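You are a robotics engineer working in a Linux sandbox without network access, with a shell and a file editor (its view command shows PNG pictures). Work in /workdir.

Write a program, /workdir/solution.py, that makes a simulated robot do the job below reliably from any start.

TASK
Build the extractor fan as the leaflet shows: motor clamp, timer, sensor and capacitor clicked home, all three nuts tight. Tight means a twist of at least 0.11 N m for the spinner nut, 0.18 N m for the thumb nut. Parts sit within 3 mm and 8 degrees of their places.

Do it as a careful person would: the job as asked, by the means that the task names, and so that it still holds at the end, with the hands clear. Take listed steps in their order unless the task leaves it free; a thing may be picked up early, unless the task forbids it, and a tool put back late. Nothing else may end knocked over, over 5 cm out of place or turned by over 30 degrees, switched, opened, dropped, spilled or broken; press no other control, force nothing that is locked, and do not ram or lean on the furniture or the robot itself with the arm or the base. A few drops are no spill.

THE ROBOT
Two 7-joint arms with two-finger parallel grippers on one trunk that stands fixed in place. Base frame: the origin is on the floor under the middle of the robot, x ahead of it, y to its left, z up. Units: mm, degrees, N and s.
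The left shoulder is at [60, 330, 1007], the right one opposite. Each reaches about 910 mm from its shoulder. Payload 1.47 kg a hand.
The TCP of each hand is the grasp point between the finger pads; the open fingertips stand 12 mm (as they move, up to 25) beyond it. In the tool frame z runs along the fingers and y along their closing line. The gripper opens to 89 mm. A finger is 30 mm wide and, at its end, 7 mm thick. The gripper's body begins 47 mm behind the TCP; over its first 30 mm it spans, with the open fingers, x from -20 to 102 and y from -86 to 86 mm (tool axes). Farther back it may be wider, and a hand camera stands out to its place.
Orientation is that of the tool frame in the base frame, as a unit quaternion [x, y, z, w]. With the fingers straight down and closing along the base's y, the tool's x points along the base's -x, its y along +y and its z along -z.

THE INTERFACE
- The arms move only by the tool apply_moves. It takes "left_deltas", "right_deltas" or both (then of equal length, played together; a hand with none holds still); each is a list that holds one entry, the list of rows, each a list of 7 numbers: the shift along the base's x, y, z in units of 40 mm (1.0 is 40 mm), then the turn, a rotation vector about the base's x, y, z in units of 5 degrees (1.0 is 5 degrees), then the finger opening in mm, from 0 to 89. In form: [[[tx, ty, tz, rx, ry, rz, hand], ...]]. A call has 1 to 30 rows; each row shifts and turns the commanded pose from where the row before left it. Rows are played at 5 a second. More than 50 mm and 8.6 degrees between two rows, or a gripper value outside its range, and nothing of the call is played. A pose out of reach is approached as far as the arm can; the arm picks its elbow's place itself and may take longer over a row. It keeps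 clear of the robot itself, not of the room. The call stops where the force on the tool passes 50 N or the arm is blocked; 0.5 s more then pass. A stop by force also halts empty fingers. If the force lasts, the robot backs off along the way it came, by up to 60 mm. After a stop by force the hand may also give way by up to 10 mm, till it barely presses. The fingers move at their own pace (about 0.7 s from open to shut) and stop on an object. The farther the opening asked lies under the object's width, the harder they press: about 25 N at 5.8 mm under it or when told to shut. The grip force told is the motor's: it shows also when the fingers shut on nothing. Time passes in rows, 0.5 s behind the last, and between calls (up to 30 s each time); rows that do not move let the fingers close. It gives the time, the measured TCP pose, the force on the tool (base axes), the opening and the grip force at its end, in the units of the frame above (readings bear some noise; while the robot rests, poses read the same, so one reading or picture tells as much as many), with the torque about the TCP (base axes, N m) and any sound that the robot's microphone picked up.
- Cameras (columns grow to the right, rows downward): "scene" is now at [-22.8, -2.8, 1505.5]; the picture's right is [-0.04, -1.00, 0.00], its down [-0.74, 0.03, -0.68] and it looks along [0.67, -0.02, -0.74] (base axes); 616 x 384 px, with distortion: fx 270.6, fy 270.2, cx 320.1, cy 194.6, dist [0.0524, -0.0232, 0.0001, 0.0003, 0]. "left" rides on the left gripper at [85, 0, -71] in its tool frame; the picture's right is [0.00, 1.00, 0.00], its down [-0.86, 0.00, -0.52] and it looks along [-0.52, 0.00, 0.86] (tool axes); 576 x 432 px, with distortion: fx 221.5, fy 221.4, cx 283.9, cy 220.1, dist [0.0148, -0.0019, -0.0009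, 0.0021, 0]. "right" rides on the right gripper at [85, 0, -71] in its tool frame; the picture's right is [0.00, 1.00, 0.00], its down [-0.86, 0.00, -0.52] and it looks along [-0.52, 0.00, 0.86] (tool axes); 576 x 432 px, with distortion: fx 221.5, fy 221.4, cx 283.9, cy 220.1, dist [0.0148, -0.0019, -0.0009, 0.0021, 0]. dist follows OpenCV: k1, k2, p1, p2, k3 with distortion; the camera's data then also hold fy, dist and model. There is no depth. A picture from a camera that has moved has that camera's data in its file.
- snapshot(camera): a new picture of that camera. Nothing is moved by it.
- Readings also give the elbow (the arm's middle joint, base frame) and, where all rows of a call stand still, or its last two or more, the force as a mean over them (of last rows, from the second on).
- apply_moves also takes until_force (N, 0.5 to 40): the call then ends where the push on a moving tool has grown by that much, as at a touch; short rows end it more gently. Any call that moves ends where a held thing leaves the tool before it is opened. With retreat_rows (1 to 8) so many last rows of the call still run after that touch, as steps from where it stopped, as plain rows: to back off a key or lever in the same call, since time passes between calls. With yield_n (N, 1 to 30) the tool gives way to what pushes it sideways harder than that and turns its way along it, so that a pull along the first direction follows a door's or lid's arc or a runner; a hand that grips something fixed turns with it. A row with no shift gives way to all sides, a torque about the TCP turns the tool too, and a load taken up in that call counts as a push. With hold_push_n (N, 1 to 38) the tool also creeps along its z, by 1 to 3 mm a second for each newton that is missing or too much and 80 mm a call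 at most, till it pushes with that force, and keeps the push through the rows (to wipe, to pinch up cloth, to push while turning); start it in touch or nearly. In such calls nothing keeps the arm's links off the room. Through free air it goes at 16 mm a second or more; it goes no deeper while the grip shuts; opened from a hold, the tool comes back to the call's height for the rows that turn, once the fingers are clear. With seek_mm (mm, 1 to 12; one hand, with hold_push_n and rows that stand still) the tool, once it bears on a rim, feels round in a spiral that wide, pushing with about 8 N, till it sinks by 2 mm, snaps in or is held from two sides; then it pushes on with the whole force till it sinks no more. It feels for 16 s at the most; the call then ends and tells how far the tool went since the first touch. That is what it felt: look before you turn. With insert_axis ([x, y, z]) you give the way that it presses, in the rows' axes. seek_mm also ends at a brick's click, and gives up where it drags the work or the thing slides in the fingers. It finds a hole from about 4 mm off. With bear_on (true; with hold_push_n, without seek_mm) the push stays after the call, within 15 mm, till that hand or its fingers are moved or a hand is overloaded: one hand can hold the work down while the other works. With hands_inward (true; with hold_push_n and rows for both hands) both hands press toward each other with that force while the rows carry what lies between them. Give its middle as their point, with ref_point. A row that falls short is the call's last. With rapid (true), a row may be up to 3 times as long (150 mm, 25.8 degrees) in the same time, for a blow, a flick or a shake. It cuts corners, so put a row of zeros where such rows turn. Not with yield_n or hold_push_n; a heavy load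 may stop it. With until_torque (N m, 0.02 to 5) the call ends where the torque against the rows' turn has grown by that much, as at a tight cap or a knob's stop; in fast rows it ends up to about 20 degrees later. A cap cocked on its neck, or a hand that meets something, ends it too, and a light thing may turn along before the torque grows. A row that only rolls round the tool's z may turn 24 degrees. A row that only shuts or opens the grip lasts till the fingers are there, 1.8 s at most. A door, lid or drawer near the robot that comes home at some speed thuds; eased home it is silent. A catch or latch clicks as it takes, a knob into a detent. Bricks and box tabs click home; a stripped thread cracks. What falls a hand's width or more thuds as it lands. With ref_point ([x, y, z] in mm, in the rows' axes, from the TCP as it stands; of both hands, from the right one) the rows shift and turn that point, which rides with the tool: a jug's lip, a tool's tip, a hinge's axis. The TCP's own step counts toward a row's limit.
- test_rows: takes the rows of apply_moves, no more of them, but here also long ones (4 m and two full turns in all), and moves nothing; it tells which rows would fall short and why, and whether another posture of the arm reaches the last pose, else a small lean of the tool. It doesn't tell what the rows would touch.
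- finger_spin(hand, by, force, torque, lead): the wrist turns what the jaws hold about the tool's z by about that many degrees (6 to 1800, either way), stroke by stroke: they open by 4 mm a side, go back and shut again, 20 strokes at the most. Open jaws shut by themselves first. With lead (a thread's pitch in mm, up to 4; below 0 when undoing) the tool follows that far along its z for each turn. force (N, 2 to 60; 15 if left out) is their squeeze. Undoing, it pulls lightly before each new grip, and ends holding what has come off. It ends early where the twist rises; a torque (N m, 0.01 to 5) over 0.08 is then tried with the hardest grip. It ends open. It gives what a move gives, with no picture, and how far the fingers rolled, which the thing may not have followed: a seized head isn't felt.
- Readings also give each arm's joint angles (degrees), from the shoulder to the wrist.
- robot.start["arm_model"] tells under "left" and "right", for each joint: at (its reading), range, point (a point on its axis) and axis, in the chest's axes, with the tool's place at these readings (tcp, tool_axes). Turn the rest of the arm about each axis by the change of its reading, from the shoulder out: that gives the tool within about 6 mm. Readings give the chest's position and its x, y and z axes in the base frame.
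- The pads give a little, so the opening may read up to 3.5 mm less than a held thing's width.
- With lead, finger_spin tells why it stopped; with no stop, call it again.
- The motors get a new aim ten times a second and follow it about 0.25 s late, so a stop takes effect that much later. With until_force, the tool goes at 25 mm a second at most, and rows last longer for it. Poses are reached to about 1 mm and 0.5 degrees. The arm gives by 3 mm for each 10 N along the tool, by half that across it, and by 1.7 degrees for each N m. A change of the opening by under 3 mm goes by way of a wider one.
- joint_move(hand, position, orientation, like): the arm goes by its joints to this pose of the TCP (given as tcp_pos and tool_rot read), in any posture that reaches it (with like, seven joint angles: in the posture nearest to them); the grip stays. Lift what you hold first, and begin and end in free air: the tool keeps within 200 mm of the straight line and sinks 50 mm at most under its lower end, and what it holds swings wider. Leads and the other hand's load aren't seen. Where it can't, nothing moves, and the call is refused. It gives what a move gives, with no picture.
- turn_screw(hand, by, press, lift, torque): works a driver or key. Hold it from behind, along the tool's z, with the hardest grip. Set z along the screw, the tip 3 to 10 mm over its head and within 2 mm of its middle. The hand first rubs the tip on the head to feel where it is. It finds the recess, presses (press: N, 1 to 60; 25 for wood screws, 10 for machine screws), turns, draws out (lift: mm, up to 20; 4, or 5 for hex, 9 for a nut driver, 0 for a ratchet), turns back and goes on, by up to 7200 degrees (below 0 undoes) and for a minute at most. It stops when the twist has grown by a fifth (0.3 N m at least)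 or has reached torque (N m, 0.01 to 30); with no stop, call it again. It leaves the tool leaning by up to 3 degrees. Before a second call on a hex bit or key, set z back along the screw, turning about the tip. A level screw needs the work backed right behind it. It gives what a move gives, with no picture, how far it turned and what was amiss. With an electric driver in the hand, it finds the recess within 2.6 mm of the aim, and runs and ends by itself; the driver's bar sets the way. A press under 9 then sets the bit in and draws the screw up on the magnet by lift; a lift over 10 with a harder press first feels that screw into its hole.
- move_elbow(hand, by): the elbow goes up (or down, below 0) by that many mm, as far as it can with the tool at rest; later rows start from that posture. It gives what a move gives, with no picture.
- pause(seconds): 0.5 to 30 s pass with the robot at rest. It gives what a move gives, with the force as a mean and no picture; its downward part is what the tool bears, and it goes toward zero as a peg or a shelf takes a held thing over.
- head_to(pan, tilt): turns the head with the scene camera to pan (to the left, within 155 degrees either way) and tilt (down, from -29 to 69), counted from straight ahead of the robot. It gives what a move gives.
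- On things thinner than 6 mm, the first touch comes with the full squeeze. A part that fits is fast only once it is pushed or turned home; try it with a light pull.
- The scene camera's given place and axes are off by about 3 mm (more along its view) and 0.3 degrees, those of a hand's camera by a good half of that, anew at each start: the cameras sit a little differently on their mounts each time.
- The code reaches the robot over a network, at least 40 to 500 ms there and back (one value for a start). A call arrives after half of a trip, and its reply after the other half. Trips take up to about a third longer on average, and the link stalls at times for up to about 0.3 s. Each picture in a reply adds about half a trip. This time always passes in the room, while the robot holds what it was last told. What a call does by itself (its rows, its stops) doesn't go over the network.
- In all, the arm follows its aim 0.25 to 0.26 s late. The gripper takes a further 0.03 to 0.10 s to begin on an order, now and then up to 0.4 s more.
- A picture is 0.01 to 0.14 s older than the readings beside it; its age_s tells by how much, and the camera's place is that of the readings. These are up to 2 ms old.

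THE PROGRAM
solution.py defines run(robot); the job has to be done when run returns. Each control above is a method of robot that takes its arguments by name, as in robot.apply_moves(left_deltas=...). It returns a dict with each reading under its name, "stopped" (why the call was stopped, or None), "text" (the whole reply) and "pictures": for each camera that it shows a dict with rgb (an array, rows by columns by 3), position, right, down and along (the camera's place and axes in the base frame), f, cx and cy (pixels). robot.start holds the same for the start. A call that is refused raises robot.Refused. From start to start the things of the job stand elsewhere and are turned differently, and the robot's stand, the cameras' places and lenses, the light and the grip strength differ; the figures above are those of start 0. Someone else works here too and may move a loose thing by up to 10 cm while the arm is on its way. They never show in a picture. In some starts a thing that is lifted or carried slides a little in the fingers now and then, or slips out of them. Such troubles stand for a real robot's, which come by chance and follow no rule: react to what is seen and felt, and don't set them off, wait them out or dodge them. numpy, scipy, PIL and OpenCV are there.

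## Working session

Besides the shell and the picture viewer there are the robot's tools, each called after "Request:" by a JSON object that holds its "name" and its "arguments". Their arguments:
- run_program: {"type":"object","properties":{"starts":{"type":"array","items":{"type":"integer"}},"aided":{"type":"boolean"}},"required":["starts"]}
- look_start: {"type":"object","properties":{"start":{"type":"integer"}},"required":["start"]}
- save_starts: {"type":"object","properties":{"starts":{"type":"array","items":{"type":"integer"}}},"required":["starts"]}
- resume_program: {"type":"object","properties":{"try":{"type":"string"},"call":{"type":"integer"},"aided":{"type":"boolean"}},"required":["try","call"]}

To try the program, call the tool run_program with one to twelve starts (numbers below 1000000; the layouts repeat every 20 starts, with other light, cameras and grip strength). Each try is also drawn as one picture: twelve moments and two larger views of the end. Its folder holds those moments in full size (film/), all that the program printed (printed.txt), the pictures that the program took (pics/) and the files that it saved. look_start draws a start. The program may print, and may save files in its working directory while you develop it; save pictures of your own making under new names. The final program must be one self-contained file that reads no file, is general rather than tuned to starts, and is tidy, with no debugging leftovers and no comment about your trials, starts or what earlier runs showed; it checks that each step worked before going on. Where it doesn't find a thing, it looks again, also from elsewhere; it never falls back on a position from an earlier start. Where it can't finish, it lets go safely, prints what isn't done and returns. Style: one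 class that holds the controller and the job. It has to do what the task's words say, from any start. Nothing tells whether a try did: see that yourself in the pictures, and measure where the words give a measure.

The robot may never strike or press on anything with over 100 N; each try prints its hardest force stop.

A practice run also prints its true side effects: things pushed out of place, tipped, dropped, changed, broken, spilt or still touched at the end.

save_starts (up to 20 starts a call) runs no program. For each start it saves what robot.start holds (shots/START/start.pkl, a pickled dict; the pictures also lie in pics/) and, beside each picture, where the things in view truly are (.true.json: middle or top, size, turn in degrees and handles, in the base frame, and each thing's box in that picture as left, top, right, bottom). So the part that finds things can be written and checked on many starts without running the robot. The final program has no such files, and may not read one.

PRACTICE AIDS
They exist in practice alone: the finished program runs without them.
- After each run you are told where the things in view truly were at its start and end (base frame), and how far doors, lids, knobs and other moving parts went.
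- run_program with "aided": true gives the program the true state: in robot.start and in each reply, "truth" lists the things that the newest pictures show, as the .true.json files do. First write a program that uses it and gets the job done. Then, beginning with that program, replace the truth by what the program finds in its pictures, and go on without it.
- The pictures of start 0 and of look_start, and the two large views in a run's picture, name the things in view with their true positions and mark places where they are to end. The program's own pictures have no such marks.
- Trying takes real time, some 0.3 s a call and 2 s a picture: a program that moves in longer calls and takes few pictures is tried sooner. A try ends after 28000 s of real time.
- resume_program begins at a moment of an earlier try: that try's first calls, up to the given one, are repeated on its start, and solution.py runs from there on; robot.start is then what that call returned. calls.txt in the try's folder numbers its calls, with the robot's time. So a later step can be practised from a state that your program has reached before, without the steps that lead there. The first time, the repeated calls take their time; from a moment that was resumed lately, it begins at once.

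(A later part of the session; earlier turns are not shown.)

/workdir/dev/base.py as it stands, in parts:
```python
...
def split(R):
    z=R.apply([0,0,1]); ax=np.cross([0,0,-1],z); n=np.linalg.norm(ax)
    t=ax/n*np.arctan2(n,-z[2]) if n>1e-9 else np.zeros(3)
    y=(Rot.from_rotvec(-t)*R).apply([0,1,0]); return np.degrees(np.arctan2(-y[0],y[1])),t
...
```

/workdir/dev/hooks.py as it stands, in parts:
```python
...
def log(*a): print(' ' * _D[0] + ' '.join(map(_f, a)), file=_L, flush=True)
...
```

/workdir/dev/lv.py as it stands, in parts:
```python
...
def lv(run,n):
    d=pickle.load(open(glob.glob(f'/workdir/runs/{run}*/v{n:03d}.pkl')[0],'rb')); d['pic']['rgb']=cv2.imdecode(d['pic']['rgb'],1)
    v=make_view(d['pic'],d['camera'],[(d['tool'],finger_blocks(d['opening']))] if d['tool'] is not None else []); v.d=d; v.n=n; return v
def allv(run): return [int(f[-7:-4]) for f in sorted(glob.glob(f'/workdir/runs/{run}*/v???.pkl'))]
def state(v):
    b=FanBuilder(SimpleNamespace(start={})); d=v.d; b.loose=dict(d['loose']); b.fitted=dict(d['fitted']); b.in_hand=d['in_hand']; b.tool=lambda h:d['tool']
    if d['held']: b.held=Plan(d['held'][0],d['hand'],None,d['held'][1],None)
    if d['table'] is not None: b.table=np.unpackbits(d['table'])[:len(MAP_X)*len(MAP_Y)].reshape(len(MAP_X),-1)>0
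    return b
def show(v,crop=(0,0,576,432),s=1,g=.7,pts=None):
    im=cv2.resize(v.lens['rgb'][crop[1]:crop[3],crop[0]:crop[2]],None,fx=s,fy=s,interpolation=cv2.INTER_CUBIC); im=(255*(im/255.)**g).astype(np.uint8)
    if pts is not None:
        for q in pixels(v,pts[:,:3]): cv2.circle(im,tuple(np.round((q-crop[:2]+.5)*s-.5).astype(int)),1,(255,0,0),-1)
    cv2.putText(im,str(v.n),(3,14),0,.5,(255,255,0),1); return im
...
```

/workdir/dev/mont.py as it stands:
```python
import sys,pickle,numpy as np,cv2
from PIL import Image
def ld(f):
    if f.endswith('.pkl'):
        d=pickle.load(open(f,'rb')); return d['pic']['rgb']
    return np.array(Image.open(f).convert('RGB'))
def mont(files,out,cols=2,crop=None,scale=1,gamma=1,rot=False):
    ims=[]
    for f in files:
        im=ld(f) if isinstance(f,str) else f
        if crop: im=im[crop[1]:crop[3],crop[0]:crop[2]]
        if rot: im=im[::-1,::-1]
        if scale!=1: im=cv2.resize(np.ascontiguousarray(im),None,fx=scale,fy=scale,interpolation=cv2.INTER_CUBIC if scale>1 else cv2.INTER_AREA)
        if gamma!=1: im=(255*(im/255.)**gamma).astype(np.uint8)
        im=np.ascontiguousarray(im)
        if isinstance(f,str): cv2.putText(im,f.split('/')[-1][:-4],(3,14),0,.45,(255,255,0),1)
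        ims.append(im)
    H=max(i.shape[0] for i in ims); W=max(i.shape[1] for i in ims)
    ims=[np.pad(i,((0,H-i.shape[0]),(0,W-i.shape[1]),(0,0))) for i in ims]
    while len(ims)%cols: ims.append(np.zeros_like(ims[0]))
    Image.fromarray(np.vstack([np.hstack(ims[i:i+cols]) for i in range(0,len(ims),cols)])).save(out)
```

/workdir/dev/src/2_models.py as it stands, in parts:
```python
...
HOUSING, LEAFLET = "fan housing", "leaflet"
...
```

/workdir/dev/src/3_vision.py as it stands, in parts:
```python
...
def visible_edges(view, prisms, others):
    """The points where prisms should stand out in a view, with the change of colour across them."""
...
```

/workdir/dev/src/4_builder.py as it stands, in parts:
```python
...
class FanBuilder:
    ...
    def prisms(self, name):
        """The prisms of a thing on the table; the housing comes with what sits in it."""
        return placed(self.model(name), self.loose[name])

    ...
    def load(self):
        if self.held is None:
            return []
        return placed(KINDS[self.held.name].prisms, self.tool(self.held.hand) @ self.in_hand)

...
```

```bash
cd /workdir; cat > dev/lg.sh <<'E'
#!/bin/bash
# lg.sh run from to  : log between patterns, shortened
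awk "/$2/{f=1} f{print} f&&/$3/{if(n++>=0&&!/$2/)exit}" /workdir/runs/$1*/log.txt | grep -v 'look v.*bias' | sed 's/^ *//; s/, /,/g; s/apply //' | cut -c1-${4:-200}
E
chmod +x dev/lg.sh; grep -h "END\|Error" runs/012_*/log.txt | grep -v "^ *raise\|^Runtime\|^Value\|>fit\|!fit" | cut -c1-250; for s in 40 41 44; do echo == $s; grep -E "LOW|<confirm|>fit|snap" runs/012_start$s/log.txt | sed 's/^ *//' | awk '/snap/{printf " SNAP"; next} />fit/{printf "\n%s:", $2; next} /LOW/{sub(/.*</,"<"); printf " %s", $0; next} {printf " %s", $0}' | cut -c1-420; echo; done
```

```text
  !hover RuntimeError('the motor slipped out of the fingers')
 !insert RuntimeError('the motor slipped out of the fingers')
 !screw RuntimeError('the spinner nut did not come tight')
 !take RuntimeError('the duct ring could not be measured')
 !take RuntimeError('the duct ring could not be measured')
    if _fails[0] >= MAXFAIL: raise ValueError('too many failures')
END [motor motor clamp timer sensor capacitor impeller] real 477 cpu 60
  !hover RuntimeError('the sensor slipped out of the fingers')
 !insert RuntimeError('the sensor slipped out of the fingers')
 !screw RuntimeError('the spinner nut did not come tight')
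 !take RuntimeError('the duct ring could not be measured')
 !take RuntimeError('the duct ring could not be measured')
    if _fails[0] >= MAXFAIL: raise ValueError('too many failures')
END [motor motor clamp timer sensor capacitor impeller] real 505 cpu 62
 !insert RuntimeError('the motor has to be put in another way')
 !insert RuntimeError('the motor has to be put in another way')
 !insert RuntimeError('the motor has to be put in another way')
 !insert RuntimeError('the motor has to be put in another way')
    if _fails[0] >= MAXFAIL: raise ValueError('too many failures')
END [] real 151 cpu 34
 !take RuntimeError('the timer is not where it was')
 !take RuntimeError('the timer is not where it was')
 !screw RuntimeError('the spinner nut did not come tight')
 !screw RuntimeError('the second thumb nut did not come tight')
    if _fails[0] >= MAXFAIL: raise ValueError('too many failures')
END [motor motor clamp timer sensor capacitor impeller] real 1195 cpu 109
== 40

motor:
motor: <-0.4 -0.4 0.6 y0.1 t0.3> True <confirm [<-0.5 0.5 0.0 y2.0 t0.0> 0.55]
motor: <-0.5 0.3 16.9 y0.0 t0.2> True SNAP <0.0 -0.6 12.3 y-0.1 t0.1> True <confirm [<-0.1 -0.5 -0.1 y-0.3 t0.0> 0.70]
timer: <-0.3 0.0 7.6 y0.0 t0.3> True <0.0 -0.0 4.6 y0.0 t0.3> True SNAP <-0.2 0.2 0.3 y0.0 t0.2> False <confirm [<-0.1 0.2 0.0 y-0.6 t0.0> 1.00]
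sensor: <-0.0 0.1 10.0 y-179.9 t0.3> True <0.4 -0.1 9.7 y-179.9 t0.3> True SNAP <0.2 -0.7 0.0 y-179.9 t0.3> True <confirm [<0.1 0.3 0.1 y-1.3 t0.0> 0.83]
capacitor: <-0.5 -0.5 9.7 y120.1 t0.3> True SNAP <-0.2 -0.8 0.1 y119.6 t0.2> True <confirm [<-0.5 0.2 0.1 y0.0 t0.0> 1.00]
impeller: <0.3 -0.0 30.3 y60.0 t0.1> True <0.4 1.0 27.7 y60.0 t0.0> True <0.3 0.3 0.5 y59.9 t0.4> False <confirm [<-0.3 0.1 0.3 y0.2 t0.0> 0.76]
spinner: <-0.3 -0.2 6.2 y75.1 t0.1> False <confirm [<-0.0 0.3 0.0 y0.0 t0.0> 0.94]
spinner:
duct:
duct:

== 41

motor: <-0.9 0.1 0.3 y-0.1 t0.3> True <confirm [<-0.1 0.0 0.0 y-3.2 t0.0> 0.48]
motor: <-0.1 -0.0 1.5 y-89.8 t0.1> True SNAP <-0.6 -0.4 0.3 y-89.8 t0.2> True <confirm [<0.1 -0.2 -0.1 y0.1 t0.0> 0.66]
timer: <-0.4 -0.1 8.6 y0.6 t0.1> True <-0.2 -0.4 5.1 y0.6 t0.1> True <-0.2 -0.3 3.7 y0.6 t0.1> True SNAP <-0.1 -0.1 0.0 y0.5 t0.4> False <confirm [<-0.9 -0.1 0.1 y-0.5 t0.0> 0.69]
sensor:
sensor: SNAP <-0.7 -0.1 -0.2 y0.0 t0.2> True <confirm [<-0.8 0.2 0.1 y0.2 t0.0> 0.82]
capacitor: SNAP <-0.0 -0.5 0.2 y75.0 t0.3> True <confirm [<0.1 -0.1 0.0 y0.0 t0.0> 0.75]
impeller: <0.1 -0.8 23.5 y0.3 t0.3> True <-0.2 -0.7 3.5 y0.3 t0.3> True <0.1 -0.4 3.3 y0.3 t0.4> True <-0.1 -0.6 0.5 y-0.1 t0.2> True <confirm [<0.2 0.1 0.4 y-0.1 t0.0> 0.69]
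spinner: <-0.1 -0.0 6.2 y-74.9 t0.1> True <confirm [<0.1 0.0 -0.1 y-0.0 t0.0> 0.96]
spinner:
duct:
duct:

== 44

motor: <-0.1 0.9 9.1 y-90.0 t0.2> True <-0.1 0.8 9.0 y-90.0 t0.2> True <0.3 0.8 8.6 y-90.0 t0.3> True <-0.6 0.0 8.3 y-90.1 t0.2> True <-0.9 0.4 8.5 y-90.1 t0.2> True <-0.4 0.4 7.8 y-90.1 t0.3> True <1.1 0.5 0.3 y-90.1 t0.2> True <confirm [<-0.3 -0.2 0.1 y2.0 t0.0> 0.44]
motor: <0.9 0.8 0.4 y-179.8 t0.2> True SNAP <1.2 0.2 -0.5 y-179.8 t0.3> True <confirm [<0.1 0.1 -0.2 y-0.1 t0.0> 0.61]
timer:
timer:
timer: <-0.4 0.1 6.2 y-0.3 t0.2> True <-0.2 -0.2 4.8 y-0.3 t0.2> True SNAP <-0.2 -0.2 -0.2 y-0.3 t0.2> True <confirm [<0.0 -0.0 0.0 y0.0 t0.0> 1.00]
sensor: <0.2 0.1 9.4 y0.3 t0.2> True <0.4 -0.1 9.2 y0.3 t0.2> True SNAP <0.4 -0.6 -0.5 y0.3 t0.1> True <confirm [<-0.2 0.1 -0.0 y-0.3 t0.0> 0.87]
capacitor: <0.2 0.5 10.1 y-119.9 t0.2> True SNAP <0.2 1.0 0.3 y-120.1 t0.1> True <confirm [<-0.1 -0.1 0.1 y0.0 t0.0> 0.85]
impeller: <0.3 0.3 29.8 y179.8 t0.5> True <0.3 -0.1 0.2 y179.7 t0.4> False <confirm [<0.5 -0.2 0.3 y-0.1 t0.0> 0.72]
spinner: <-0.5 0.3 5.9 y164.9 t0.2> True <confirm [<0.3 -0.1 -0.1 y0.0 t0.0> 1.00]
spinner:
duct: <-0.8 0.5 -1.9 y164.7 t0.1> False <confirm [<0.8 0.2 1.1 y0.0 t0.0> 0.74]
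grille: <-0.4 0.9 -0.1 y179.6 t0.2> True <confirm [<0.0 -0.1 1.6 y-0.4 t0.0> 0.66]
first: <-0.1 0.5 7.8 y-120.3 t0.1> True <confirm [<0.3 -0.2 -0.2 y-0.0 t0.0> 0.76]
second: <-0.3 -0.4 9.6 y-150.0 t0.4> True <-0.3 -0.5 9.5 y-150.0 t0.4> True <-0.4 -0.5 9.5 y-150.0 t0.4> False <-0.9 0.5 9.4 y-149.8 t0.3> True <confirm [<0.6 -0.7 -0.2 y-0.0 t0.0> 0.63]
```

```bash
cd /workdir; dev/lg.sh 012_start40 ">screw" ">fit duct" 330; dev/lg.sh 012_start44 ">screw first" "Traceback" 330 | grep -v "measure\|settled"
```

```text
>screw spinner nut
.176 t320 l n19 p[329.1,479.8,1022.0] F[-0.3,-0.2,0.6] M0.0 o88.7 
.177 t324 r n15 p[684.4,-109.3,880.9] F[0.1,0.0,0.0] M-0.01 o88.5 
measure fan housing [-0.22,0.03,0.0] [0.0,0.0,0.08] 0.81
.179 t326 r n4 p[685.4,-112.4,851.6] F[0.0,0.7,-0.1] M0.02 o40.3 
measure fan housing [0.27,-0.31,0.0] [0.0,0.0,-0.0] 0.78
.181 t328 r n4 p[686.2,-112.3,837.8] F[0.5,0.3,-0.1] M0.01 o40.3 
.182 t329 r n2 p[685.3,-112.0,835.2] F[-0.7,0.0,-0.2] M-0.02 o40.3 
settled [-0.17,0.12,-4.59] [-0.06,-0.38,-0.04]
.183 t330 r n3 p[685.1,-111.4,827.4] F[-0.2,-0.1,0.6] M-0.02 o40.3 
.184 finge t348 r n0 p[685.8,-112.0,826.9] F[-0.4,-0.3,0.5] M0.04 o25.3 {'stopped': 'it has come off its thread and is still held','heard': 'pop','fingers rolled': 360.0,'strokes': 3}
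!screw RuntimeError('the spinner nut did not come tight')
!fit RuntimeError('the spinner nut did not come tight')
.185 t349 r n4 p[685.1,-111.1,883.7] F[-0.5,-0.5,0.2] M0.0 o39.4 
>fit spinner nut
>screw spinner nut
.186 t354 r n24 p[685.3,-111.0,883.5] F[0.0,0.0,0.8] M0.02 o88.8 
measure fan housing [-0.19,0.08,0.0] [0.0,0.0,0.01] 0.81
.188 t357 r n4 p[686.0,-113.0,849.7] F[0.0,0.8,0.6] M-0.01 o40.5 
measure fan housing [0.11,-0.25,0.0] [0.0,0.0,-0.03] 0.79
.190 t359 r n4 p[685.2,-111.4,835.3] F[1.1,-0.6,0.2] M-0.03 o40.5 
.191 t360 r n2 p[685.1,-112.2,833.6] F[-0.4,-0.7,-0.1] M0.02 o40.5 
settled [0.25,0.11,-4.32] [-0.38,-0.01,-0.26]
.192 t361 r n3 p[684.9,-111.8,827.0] F[-0.2,0.7,-0.1] M0.02 o40.5 
.193 finge t422 r n0 p[685.7,-111.4,825.3] F[-0.2,0.3,-0.4] M0.01 o38.7 {'fingers rolled': 1000.0,'strokes': 7}
.194 t425 r n14 p[685.4,-112.9,824.9] F[0.4,0.8,0.4] M-0.02 o39.9 
.195 finge t483 r n0 p[685.5,-111.9,822.7] F[0.3,-0.4,0.0] M0.03 o39.9 {'stopped': 'the twist at the wrist rose to the torque asked for','fingers rolled': 797.0,'strokes': 7}
.196 t485 r n4 p[684.4,-112.1,883.5] F[0.0,0.9,0.2] M0.01 o39.9 
>fit duct ring
>screw first thumb nut
.345 t811 r n2 p[534.8,-29.8,883.6] F[-0.2,-0.1,-0.8] M-0.01 o88.6 
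.347 t813 r n2 p[535.5,-30.1,875.7] F[-0.3,0.0,-0.2] M-0.03 o39.7 
.349 t815 r n4 p[535.1,-29.3,863.6] F[-0.4,0.1,-0.2] M-0.01 o39.7 
.350 t816 r n2 p[535.5,-29.8,859.3] F[-0.3,0.0,-0.7] M0.0 o39.7 
.351 t818 r n2 p[535.6,-30.3,853.5] F[-0.2,-0.6,-0.1] M0.03 o39.7 
.352 finge t879 r n0 p[534.4,-28.6,850.2] F[0.8,-0.2,-0.9] M0.02 o38.7 {'fingers rolled': 1000.0,'strokes': 7}
.353 t882 r n14 p[535.3,-29.8,850.6] F[-0.6,0.2,0.6] M0.05 o39.7 
.354 finge t942 r n0 p[531.0,-27.2,848.9] F[-1.4,-0.6,-0.2] M0.0 o39.2 {'fingers rolled': 1000.0,'strokes': 7}
.355 t946 r n14 p[534.2,-29.3,848.0] F[0.5,0.1,0.3] M-0.05 o40.2 
.356 finge t970 r n0 p[530.9,-25.2,848.6] F[-0.2,0.5,0.9] M0.01 o39.6 {'stopped': 'the twist at the wrist rose to the torque asked for','fingers rolled': 194.0,'strokes': 4}
.357 t971 r n3 p[530.3,-26.0,883.8] F[1.0,0.3,-0.9] M0.04 o39.6 
>fit second thumb nut
>take Plan(second thumb nut right w26 g<-2.3 -0.6 29.7 y-165.0 t8.0> -> <673.8 12.4 819.0 y1.7 t0.0>)
.358 t974 r n7 p[519.1,-235.6,884.3] F[1.0,-0.3,0.0] M0.01 o88.5 
.360 t976 r n5 p[519.3,-238.1,794.4] F[-0.6,0.2,1.0] M0.02 o43.7 
.361 t979 r n7 p[517.4,-236.6,769.2] F[0.9,0.0,-0.3] M-0.04 o43.7 
.362 t980 r n2 p[517.2,-236.6,769.4] F[-0.1,0.6,0.7] M-0.03 o25.2 
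>insert Plan(second thumb nut right w26 g<-2.3 -0.6 29.7 y-165.0 t8.0> -> <673.8 12.4 819.0 y1.7 t0.0>)
.364 t982 r n6 p[517.6,-237.7,889.0] F[0.6,-0.6,-1.6] M0.01 o25.2 
.365 t985 r n9 p[670.2,11.3,889.5] F[-0.9,0.2,-0.1] M0.02 o25.2 
.367 t987 r n2 p[665.9,9.7,887.6] F[-0.7,0.2,-0.2] M-0.02 o25.2 
.368 t988 r n5 p[665.0,9.6,870.8] F[0.3,-0.5,0.5] M0.02 o25.2 
.370 t990 r n2 p[666.4,9.6,868.8] F[-0.2,0.7,-1.5] M0.01 o25.2 
.371 t993 r n9 p[666.4,9.5,856.4] F[0.5,0.5,0.4] M-0.03 o25.2 {'stopped': "TOUCH 8"}
LOW second thumb nut <-0.3 -0.4 9.6 y-150.0 t0.4> True
.372 t995 r n4 p[666.3,9.5,856.3] F[3.4,0.8,0.3] M-0.01 o25.2 {'stopped': "TOUCH 4"}
LOW second thumb nut <-0.3 -0.5 9.5 y-150.0 t0.4> True
.373 t996 r n5 p[666.4,9.4,856.3] F[-0.1,-0.7,8.5] M-0.01 o25.2 
LOW second thumb nut <-0.4 -0.5 9.5 y-150.0 t0.4> False
.374 t998 r n4 p[665.0,9.9,864.3] F[0.5,-0.1,-0.5] M0.0 o25.2 
.376 t1000 r n2 p[664.9,10.0,868.4] F[-0.4,0.6,0.0] M0.0 o25.2 
.377 t1001 r n2 p[664.1,9.2,867.6] F[-0.2,-0.2,-0.9] M0.01 o25.2 
.378 t1003 r n8 p[664.6,8.8,856.3] F[0.6,-0.4,-3.1] M0.03 o25.2 {'stopped': "TOUCH 7"}
LOW second thumb nut <-0.9 0.5 9.4 y-149.8 t0.3> True
.379 t1004 r n2 p[664.6,8.8,856.4] F[-0.1,-0.3,0.4] M-0.01 o35.5 
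>confirm second thumb nut right
.380 t1006 r n3 p[665.6,8.5,886.3] F[0.0,-0.1,0.0] M0.01 o35.5 
.381 t1007 r n2 p[664.3,9.1,885.9] F[-0.4,-0.1,-0.7] M0.0 o88.5 
TRUTH [[fan housing [569.00 9.00 787.00] 149.00 0 [740.00 834.00]] [thumb nut [528.00 -25.00 829.00] 118.00 0 [821.00 837.00]] [thumb nut [668.00 9.00 835.00] 179.00 0 [827.00 843.00]]]
<confirm [<0.6 -0.7 -0.2 y-0.0 t0.0> 0.63]
>screw second thumb nut
.383 t1012 r n17 p[327.3,-479.8,1017.7] F[-0.9,0.5,0.5] M-0.02 o88.5 
.384 t1017 l n16 p[664.4,12.5,882.6] F[0.0,-0.7,-0.2] M0.03 o88.7 
.386 t1019 l n2 p[669.2,9.7,877.0] F[-0.6,-0.9,0.3] M-0.03 o40.2 
.388 t1021 l n4 p[668.6,8.4,863.4] F[-0.5,0.9,0.2] M0.0 o40.2 
.389 t1022 l n2 p[669.2,9.8,859.3] F[0.5,0.7,-0.1] M0.04 o40.2 
.390 t1023 l n2 p[668.3,9.6,859.6] F[-0.4,0.0,0.1] M0.05 o40.2 
.391 t1024 l n2 p[668.4,9.8,854.5] F[0.6,-0.7,0.5] M0.01 o40.2 
.392 finge t1086 l n0 p[669.2,10.2,851.8] F[1.0,-0.5,-0.2] M-0.03 o39.2 {'fingers rolled': 1000.0,'strokes': 7}
.393 t1089 l n14 p[669.4,9.6,851.9] F[-0.6,0.1,0.4] M0.01 o39.2 
.394 finge t1151 l n0 p[669.0,11.2,850.4] F[0.5,0.6,-0.1] M-0.01 o38.3 {'fingers rolled': 1000.0,'strokes': 7}
.395 t1154 l n14 p[668.5,9.2,850.2] F[-0.2,-0.4,0.4] M0.02 o39.6 
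.396 finge t1179 l n0 p[669.1,10.2,849.8] F[-0.1,0.3,-0.5] M-0.02 o39.6 {'stopped': 'the twist at the wrist rose to the torque asked for','fingers rolled': 174.0,'strokes': 4}
!screw RuntimeError('the second thumb nut did not come tight')
!fit RuntimeError('the second thumb nut did not come tight')
Traceback (most recent call last):
```

```bash
cd /workdir; dev/lg.sh 012_start40 ">fit motor clamp" ">fit timer" 130 | grep -v "^\.\|TRUTH"; echo; dev/lg.sh 012_start44 ">fit motor" ">fit motor clamp" 130 | grep -v "^settled\|TRUTH"| tail -58; grep -h -B1 -A3 "come off" runs/012_start4[14]/log.txt | cut -c1-220
```

```text
>fit motor clamp
>take Plan(motor clamp right w54.5 g<-0.0 -3.8 33.2 y-90.0 t16.0> -> <685.1 -112.8 746.0 y-91.8 t0.0>)
measure motor clamp [-1.11,-0.71,0.0] [0.0,0.0,-2.0] 0.71
measure motor clamp [0.59,-0.02,0.0] [0.0,0.0,-0.0] 0.75
>insert Plan(motor clamp right w54.5 g<-0.0 -3.8 33.2 y-90.0 t16.0> -> <685.1 -112.8 746.0 y-91.8 t0.0>)
measure fan housing [-0.12,0.17,0.0] [0.0,0.0,-0.01] 0.80
measure motor clamp [-0.0,-0.0,0.09] [0.0,-0.0,0.0] 0.84
measure fan housing [0.16,-0.37,0.0] [0.0,0.0,0.02] 0.78
measure motor clamp [0.0,-0.0,7.65] [0.0,-0.0,0.0] 0.44
settled [-0.02,-0.07,-4.6] [-0.19,-0.02,-0.01]
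LOW motor clamp <-0.5 0.3 16.9 y0.0 t0.2> True
measure fan housing [0.04,0.09,0.0] [0.0,0.0,0.01] 0.78
measure motor clamp [0.0,-0.0,4.39] [-0.0,0.0,0.0] 0.46
settled [0.14,0.38,-3.1] [0.27,-0.02,0.04]
LOW motor clamp <0.0 -0.6 12.3 y-0.1 t0.1> True
>confirm motor clamp right
measure fan housing [-0.22,0.29,0.0] [0.0,0.0,0.04] 0.82
measure motor clamp [-0.11,-0.51,-0.06] [0.0,0.0,-0.34] 0.70
<confirm [<-0.1 -0.5 -0.1 y-0.3 t0.0> 0.70]
>fit timer

.378 t1003 r n8 p[664.6,8.8,856.3] F[0.6,-0.4,-3.1] M0.03 o25.2 {'stopped': "TOUCH 7"}
LOW second thumb nut <-0.9 0.5 9.4 y-149.8 t0.3> True
.379 t1004 r n2 p[664.6,8.8,856.4] F[-0.1,-0.3,0.4] M-0.01 o35.5 
>confirm second thumb nut right
.380 t1006 r n3 p[665.6,8.5,886.3] F[0.0,-0.1,0.0] M0.01 o35.5 
.381 t1007 r n2 p[664.3,9.1,885.9] F[-0.4,-0.1,-0.7] M0.0 o88.5 
measure fan housing [-3.24,-2.21,0.0] [0.0,0.0,-0.09] 0.52
measure second thumb nut [0.64,-0.74,-0.17] [0.0,0.0,-0.0] 0.63
<confirm [<0.6 -0.7 -0.2 y-0.0 t0.0> 0.63]
>screw second thumb nut
.383 t1012 r n17 p[327.3,-479.8,1017.7] F[-0.9,0.5,0.5] M-0.02 o88.5 
.384 t1017 l n16 p[664.4,12.5,882.6] F[0.0,-0.7,-0.2] M0.03 o88.7 
measure fan housing [-1.75,-1.16,0.0] [0.0,0.0,0.1] 0.66
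.386 t1019 l n2 p[669.2,9.7,877.0] F[-0.6,-0.9,0.3] M-0.03 o40.2 
measure fan housing [-0.0,-0.02,0.0] [0.0,0.0,-0.04] 0.70
.388 t1021 l n4 p[668.6,8.4,863.4] F[-0.5,0.9,0.2] M0.0 o40.2 
.389 t1022 l n2 p[669.2,9.8,859.3] F[0.5,0.7,-0.1] M0.04 o40.2 
.390 t1023 l n2 p[668.3,9.6,859.6] F[-0.4,0.0,0.1] M0.05 o40.2 
.391 t1024 l n2 p[668.4,9.8,854.5] F[0.6,-0.7,0.5] M0.01 o40.2 
.392 finge t1086 l n0 p[669.2,10.2,851.8] F[1.0,-0.5,-0.2] M-0.03 o39.2 {'fingers rolled': 1000.0,'strokes': 7}
.393 t1089 l n14 p[669.4,9.6,851.9] F[-0.6,0.1,0.4] M0.01 o39.2 
.394 finge t1151 l n0 p[669.0,11.2,850.4] F[0.5,0.6,-0.1] M-0.01 o38.3 {'fingers rolled': 1000.0,'strokes': 7}
.395 t1154 l n14 p[668.5,9.2,850.2] F[-0.2,-0.4,0.4] M0.02 o39.6 
.396 finge t1179 l n0 p[669.1,10.2,849.8] F[-0.1,0.3,-0.5] M-0.02 o39.6 {'stopped': 'the twist at the wrist rose to the torque ask
!screw RuntimeError('the second thumb nut did not come tight')
!fit RuntimeError('the second thumb nut did not come tight')
Traceback (most recent call last):
File "solution.py",line 1289,in _fit2
try: return _fit(s,name)
~~~~^^^^^^^^^
File "solution.py",line 1270,in g
try: r = f(s,*a,**kw)
~^^^^^^^^^^^^^
File "solution.py",line 1160,in fit
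self.screw(name)
~~~~~~~~~~^^^^^^
File "solution.py",line 1270,in g
try: r = f(s,*a,**kw)
~^^^^^^^^^^^^^
File "solution.py",line 1127,in screw
raise RuntimeError(f"the {name} did not come tight")
RuntimeError: the second thumb nut did not come tight

During handling of the above exception,another exception occurred:

Traceback (most recent call last):
File "solution.py",line 1281,in run
try: b.build()
~~~~~~~^^
File "solution.py",line 1187,in build
self.fit(name)
~~~~~~~~^^^^^^
File "solution.py",line 1292,in _fit2
if _fails[0] >= MAXFAIL: raise ValueError('too many failures')
^^^^^^^^^^^^^^^^^^^^^^^^^^^^^^^^^^^^^
ValueError: too many failures

END [motor motor clamp timer sensor capacitor impeller] real 1195 cpu 109
  .184 apply t439 r n14 p[615.3, -151.6, 826.5] F[0.3, -0.9, 0.9] M-0.05 o38.8 
  .185 finge t486 r n0 p[614.4, -153.6, 825.5] F[0.2, 1.1, 0.2] M0.01 o25.7 {'stopped': 'it has come off its thread and is still held', 'heard': 'pop', 'fingers rolled': 758.0, 'strokes': 6}
 !screw RuntimeError('the spinner nut did not come tight')
!fit RuntimeError('the spinner nut did not come tight')
 .186 apply t488 r n4 p[614.8, -152.6, 883.0] F[0.2, -1.1, -0.1] M0.01 o39.4 
--
  .263 apply t590 r n14 p[610.5, -7.5, 827.4] F[0.1, -0.7, 0.5] M0.02 o39.3 
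  .264 finge t617 r n0 p[611.3, -7.7, 826.3] F[-0.2, 0.3, -0.9] M0.0 o25.6 {'stopped': 'it has come off its thread and is still held', 'heard': 'pop', 'fingers rolled': 388.0, 'strokes': 4}
 !screw RuntimeError('the spinner nut did not come tight')
!fit RuntimeError('the spinner nut did not come tight')
 .265 apply t618 r n4 p[611.9, -7.7, 885.3] F[0.8, -0.2, -0.2] M0.01 o40.1 
```

```bash
cd /workdir; grep -A12 ">fit timer" runs/012_start44/log.txt | grep -v "^ *\.[0-9]" | cut -c1-150 | head -40;  grep -A8 ">fit duct" runs/012_start4[014]/log.txt | grep -v " \.[0-9]" | cut -c21-150; grep -B6 "slipped out" runs/012_start4[01]/log.txt | grep " \.[0-9]" | cut -c21-260
```

```text
>fit timer
 >take Plan(timer right w26 g<0.0 -0.0 43.9 y180.0 t0.0> -> <495.1 -2.2 746.0 y154.1 t0.0>)
  look v116 right bias [0.33, 0.23, 0.72]
  CHANGE timer <529.8 -119.1 740.0 y-0.2 t0.0> None
 !take RuntimeError('the timer is not where it was')
!fit RuntimeError('the timer is not where it was')
>fit timer
  look v121 left bias [0.91, -0.52, 0.71]
  look v124 right bias [0.62, 0.72, 0.66]
  measure timer [1.37, 0.2, 0.0] [0.0, 0.0, -2.1] 0.73
  CHANGE timer None <531.4 -119.7 740.0 y0.7 t0.0>
 >take Plan(timer right w26 g<0.0 -0.0 43.9 y180.0 t0.0> -> <495.1 -2.2 746.0 y154.1 t0.0>)
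  look v126 right bias [0.4, 0.54, 0.2]
--
>fit timer
  look v131 left bias [1.07, -0.78, 0.73]
  look v134 right bias [0.75, 0.54, 0.66]
  measure timer [1.5, 0.27, 0.0] [0.0, 0.0, -2.56] 0.69
  CHANGE timer None <531.5 -119.7 740.0 y0.3 t0.0>
 >take Plan(timer right w26 g<0.0 -0.0 43.9 y180.0 t0.0> -> <495.1 -2.2 746.0 y154.1 t0.0>)
  look v136 right bias [0.55, 0.19, 0.98]
.txt:>fit duct ring
.txt- >take Plan(duct ring left w5.5 g<-4.6 50.9 77.8 y180.0 t16.0> -> <684.7 -112.7 746.0 y-1.7 t0.0>)
.txt-  look v199 left bias [-0.83, 1.74, 1.19]
.txt-  measure duct ring [-0.63, 0.61, 0.0] [0.0, 0.0, 0.0] 0.39
.txt- !take RuntimeError('the duct ring could not be measured')
.txt-!fit RuntimeError('the duct ring could not be measured')
.txt:>fit duct ring
.txt-  look v204 left bias [-0.74, 1.59, 1.18]
.txt-  look v207 right bias [-0.37, -0.82, 0.98]
.txt-  measure duct ring [1.43, -0.71, 0.0] [0.0, 0.0, 0.0] 0.51

.txt:>fit duct ring
.txt- >take Plan(duct ring right w5.5 g<-25.4 -44.0 74.6 y150.0 t0.0> -> <615.2 -153.1 746.0 y41.1 t0.0>)
.txt-  look v197 right bias [1.54, -0.46, 1.15]
.txt-  measure duct ring [0.95, -1.2, 0.0] [0.0, 0.0, 0.0] 0.28
.txt- !take RuntimeError('the duct ring could not be measured')
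.txt-!fit RuntimeError('the duct ring could not be measured')
.txt:>fit duct ring
.txt-  look v202 left bias [-0.63, -1.72, 0.58]
.txt-  look v205 right bias [1.49, -0.32, 1.05]
.txt-  measure duct ring [0.26, 2.97, 0.0] [0.0, 0.0, 0.0] 0.58

.txt:>fit duct ring
.txt- >take Plan(duct ring left w5.5 g<-13.2 49.1 74.6 y-165.0 t0.0> -> <611.5 -6.7 746.0 y-41.1 t0.0>)
.txt-  look v277 left bias [0.52, -0.78, 0.43]
.txt-  measure duct ring [0.92, 0.16, 0.0] [0.0, 0.0, 0.0] 0.53
.txt-  .15 apply t53 r n13 p[564.7, 22.6, 775.5] F[0.7, -0.3, 0.3] M-0.02 o57.9 
.txt-  .16 apply t55 r n2 p[564.7, 22.6, 775.6] F[1.0, 0.4, 0.6] M-0.01 o39.9 
.txt-   .18 apply t57 r n6 p[564.4, 23.0, 893.3] F[0.1, 0.8, 0.5] M-0.02 o0.0 {'stopped': 'stopped in row 6 (right hand): the held thing left the tool; the commanded pose is now the measured one'}
.txt-  .86 apply t191 r n2 p[559.1, -640.2, 781.5] F[0.5, 0.2, 0.0] M-0.02 o34.0 
.txt-   .88 apply t194 r n6 p[559.0, -638.7, 900.5] F[0.8, 0.5, 0.3] M0.04 o34.0 
.txt-   .89 apply t198 r n16 p[719.1, -206.3, 901.0] F[0.4, -0.3, 0.3] M-0.01 o0.2 {'stopped': 'stopped in row 16 (right hand): the held thing left the tool; the commanded pose is now the measured one', 'heard': 'thud'}
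```

```bash
cd /workdir; grep -A14 "sensor slipped" runs/012_start41/log.txt | grep -v " \.[0-9]" | cut -c1-150 | head -20; grep -A14 "motor slipped" runs/012_start40/log.txt | grep "CHANGE\|TRUTH"| head -3; grep -m1 -B3 "left the tool" runs/011_start42/log.txt | cut -c1-200; cat > /tmp/a.py <<'E'
exec(open('/workdir/dev/lv.py').read().split("if __name__")[0])
ims=[]
for run,n,name in (('012_start40',199,'duct ring'),('012_start41',197,'duct ring'),('012_start44',277,'duct ring'),('012_start44',116,'timer'),('012_start44',136,'timer')):
    v=lv(run,n); b=state(v); L,ch=visible_edges(v,b.prisms(name),[]); ims.append(show(v,(100,40,476,322),1.7,.8,L))
n=[n for n in allv('012_start40') if (lambda d:d['held'] and d['held'][0]=='motor clamp')(lv('012_start40',n).d)][1]
v=lv('012_start40',n); b=state(v); L,ch=visible_edges(v,b.load(),b.prisms(HOUSING)); ims.append(show(v,(200,190,376,322),3.6,.6,L))
mont(ims,'/workdir/dev/t.png',3)
E
python3 /tmp/a.py
```

```text
  !hover RuntimeError('the sensor slipped out of the fingers')
 !insert RuntimeError('the sensor slipped out of the fingers')
!fit RuntimeError('the sensor slipped out of the fingers')
>fit sensor
  look v94 left bias [-0.32, -1.53, 0.15]
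  look v97 right bias [1.32, 0.06, 1.13]
  measure sensor [-1.28, 0.44, 0.0] [0.0, 0.0, -9.76] 0.70
  CHANGE sensor None <701.3 -259.3 740.0 y-21.0 t0.0>
 >take Plan(sensor right w26 g<0.0 -0.0 43.9 y180.0 t0.0> -> <719.9 -206.2 746.0 y-4.1 t0.0>)
  look v99 right bias [2.11, -0.39, 2.43]
  measure sensor [-0.05, -1.26, 0.0] [0.0, 0.0, 1.46] 0.75
  CHANGE motor None <576.5 28.7 740.0 y-30.7 t0.0>
  TRUTH differs timer [644.00 -434.00 758.00] 10.00 0
  look v16 left bias [1.05, -1.16, 0.13]
  measure motor [-0.16, 0.02, 0.0] [0.0, 0.0, -0.0] 0.60
 >insert Plan(motor left w40 g<0.0 -0.0 36.4 y180.0 t0.0> -> <593.5 -59.8 746.0 y8.4 t0.0>)
  .17 apply t58 l n6 p[466.7, 270.2, 897.0] F[0.0, 0.1, 0.1] M0.04 o0.0 {'stopped': 'stopped in row 6 (left hand): the held thing left the tool; the commanded pose is now the measured one', 'stopped i
```

View /workdir/dev/t.png

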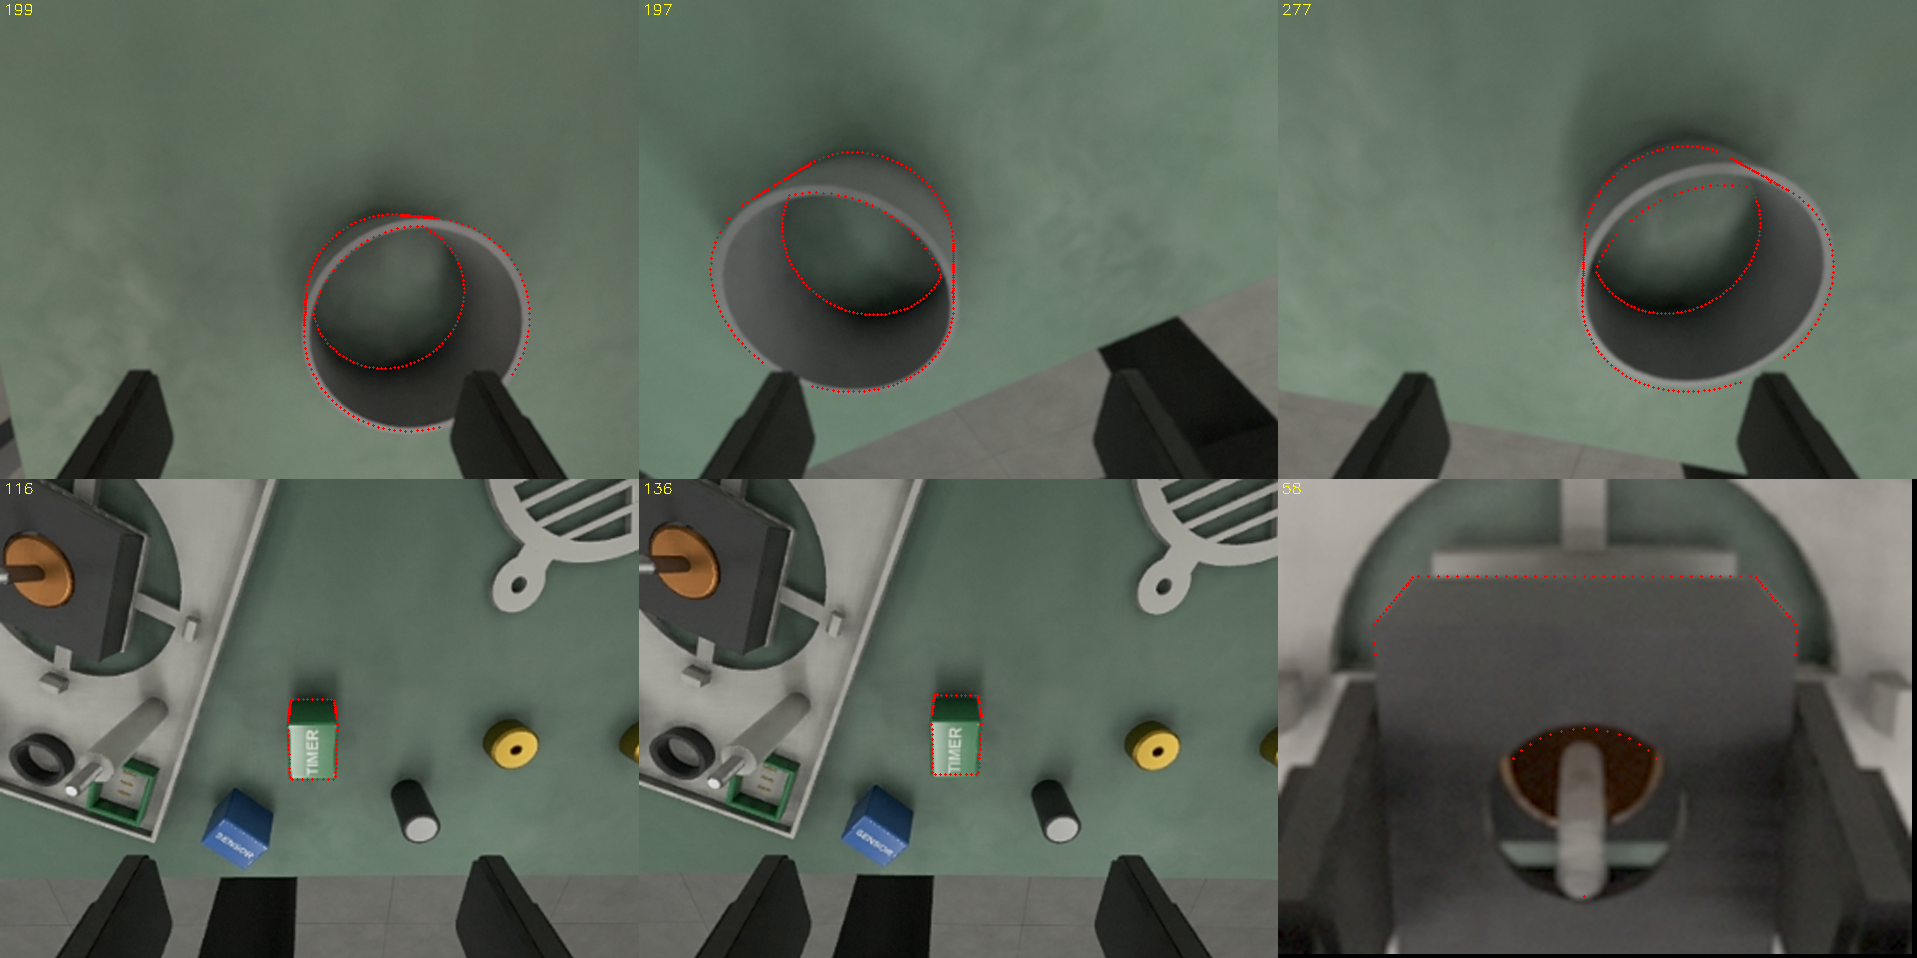

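```bash
cd /workdir; awk '/>fit grille/{f=1} f' runs/012_start44/log.txt | grep "measure\|look\|TRUTH \[\|>" | sed 's/^ *//; s/, /,/g; s/bias.*//' | grep -v "Plan\|File\|raise" | awk '/^look/{printf "%s ",$2;next}{print}' | cut -c1-190; cat > /tmp/a.py <<'E'
exec(open('/workdir/dev/lv.py').read().split("if __name__")[0])
ims=[]; run='012_start44'; seen={}
for n in allv(run):
    v=lv(run,n); d=v.d
    if d['held'] and d['held'][0] in ('impeller','grille','duct ring','first thumb nut','spinner nut','capacitor'):
        k=seen[d['held'][0]]=seen.get(d['held'][0],0)+1
        if k==2:
            b=state(v); L,ch=visible_edges(v,b.load(),b.prisms(HOUSING)); big=d['held'][0] in ('grille','duct ring')
            ims.append(show(v,(110,120,470,390) if big else (200,190,376,322),1.76 if big else 3.6,.6,L))
mont(ims,'/workdir/dev/t.png',3)
E
python3 /tmp/a.py
```

```text
>fit grille
>bring_housing_near
v297 measure fan housing [0.43,1.5,0.0] [0.0,0.0,-0.16] 0.85
v301 measure fan housing [-0.11,-0.08,0.0] [0.0,0.0,-0.25] 0.22
v306 measure fan housing [1.33,1.53,0.0] [0.0,0.0,-1.48] 0.85
v308 measure grille [-1.62,-0.23,0.0] [0.0,0.0,0.19] 0.79
v312 measure grille [0.29,0.23,0.0] [0.0,0.0,-0.08] 0.41
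v315 measure fan housing [0.38,0.2,0.0] [0.0,0.0,-0.05] 0.79
measure grille [0.0,-0.0,0.72] [0.0,0.0,-0.0] 0.42
v318 measure fan housing [-0.44,-0.05,0.0] [0.0,0.0,0.1] 0.72
measure grille [0.0,0.0,0.82] [0.0,0.0,-0.0] 0.41
LOW grille <-0.4 0.9 -0.1 y179.6 t0.2> True
>confirm grille right
v326 measure fan housing [-2.05,-1.03,0.0] [0.0,0.0,-0.0] 0.78
measure grille [0.01,-0.08,1.58] [0.0,0.0,-0.45] 0.66
TRUTH [[fan housing [575.00 7.00 787.00] 152.00 0 [740.00 834.00]] [fan grille [605.00 -8.00 827.00] -28.00 0 [816.00 838.00]]]
<confirm [<0.0 -0.1 1.6 y-0.4 t0.0> 0.66]
>fit first thumb nut
v328 measure first thumb nut [-0.63,-0.68,0.0] [0.0,0.0,0.0] 0.70
v332 measure first thumb nut [-0.36,0.01,0.0] [0.0,0.0,0.0] 0.50
v335 measure fan housing [-0.45,0.5,0.0] [0.0,0.0,-0.1] 0.91
measure first thumb nut [-0.0,0.0,0.17] [0.0,-0.0,-0.0] 0.50
v338 measure fan housing [0.25,-0.61,0.0] [0.0,0.0,0.03] 0.86
measure first thumb nut [-0.0,-0.0,0.16] [-0.0,0.0,-0.0] 0.53
LOW first thumb nut <-0.1 0.5 7.8 y-120.3 t0.1> True
>confirm first thumb nut right
v344 measure fan housing [0.16,0.44,0.0] [0.0,0.0,-0.01] 0.90
measure first thumb nut [0.28,-0.21,-0.24] [0.0,0.0,-0.0] 0.76
TRUTH [[fan housing [575.00 7.00 787.00] 152.00 0 [740.00 834.00]] [thumb nut [536.00 -30.00 835.00] 139.00 0 [827.00 843.00]] [thumb nut [521.00 -236.00 748.00] 180.00 0 [740.00 756.00]]]
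<confirm [<0.3 -0.2 -0.2 y-0.0 t0.0> 0.76]
>screw first thumb nut
v346 measure fan housing [-0.1,-0.04,0.0] [0.0,0.0,-0.0] 0.86
v348 measure fan housing [0.14,-0.21,0.0] [0.0,0.0,0.01] 0.87
>fit second thumb nut
v359 measure second thumb nut [0.67,-0.29,0.0] [0.0,0.0,0.0] 0.86
v363 measure second thumb nut [-0.7,-0.01,0.0] [0.0,0.0,0.0] 0.48
v366 measure fan housing [5.11,-0.68,0.0] [0.0,0.0,-2.77] 0.57
measure second thumb nut [-0.0,-0.0,1.47] [0.0,-0.0,-0.0] 0.84
v369 measure fan housing [-0.22,-0.09,0.0] [0.0,0.0,-0.01] 0.56
measure second thumb nut [0.0,0.0,0.12] [-0.0,-0.0,-0.0] 0.77
LOW second thumb nut <-0.3 -0.4 9.6 y-150.0 t0.4> True
LOW second thumb nut <-0.3 -0.5 9.5 y-150.0 t0.4> True
LOW second thumb nut <-0.4 -0.5 9.5 y-150.0 t0.4> False
v375 measure fan housing [1.6,0.67,0.0] [0.0,0.0,0.13] 0.53
measure second thumb nut [-0.0,-0.0,-0.02] [-0.0,0.0,-0.0] 0.72
LOW second thumb nut <-0.9 0.5 9.4 y-149.8 t0.3> True
>confirm second thumb nut right
v382 measure fan housing [-3.24,-2.21,0.0] [0.0,0.0,-0.09] 0.52
measure second thumb nut [0.64,-0.74,-0.17] [0.0,0.0,-0.0] 0.63
TRUTH [[fan housing [569.00 9.00 787.00] 149.00 0 [740.00 834.00]] [thumb nut [528.00 -25.00 829.00] 118.00 0 [821.00 837.00]] [thumb nut [668.00 9.00 835.00] 179.00 0 [827.00 843.00]]]
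<confirm [<0.6 -0.7 -0.2 y-0.0 t0.0> 0.63]
>screw second thumb nut
v385 measure fan housing [-1.75,-1.16,0.0] [0.0,0.0,0.1] 0.66
v387 measure fan housing [-0.0,-0.02,0.0] [0.0,0.0,-0.04] 0.70
```

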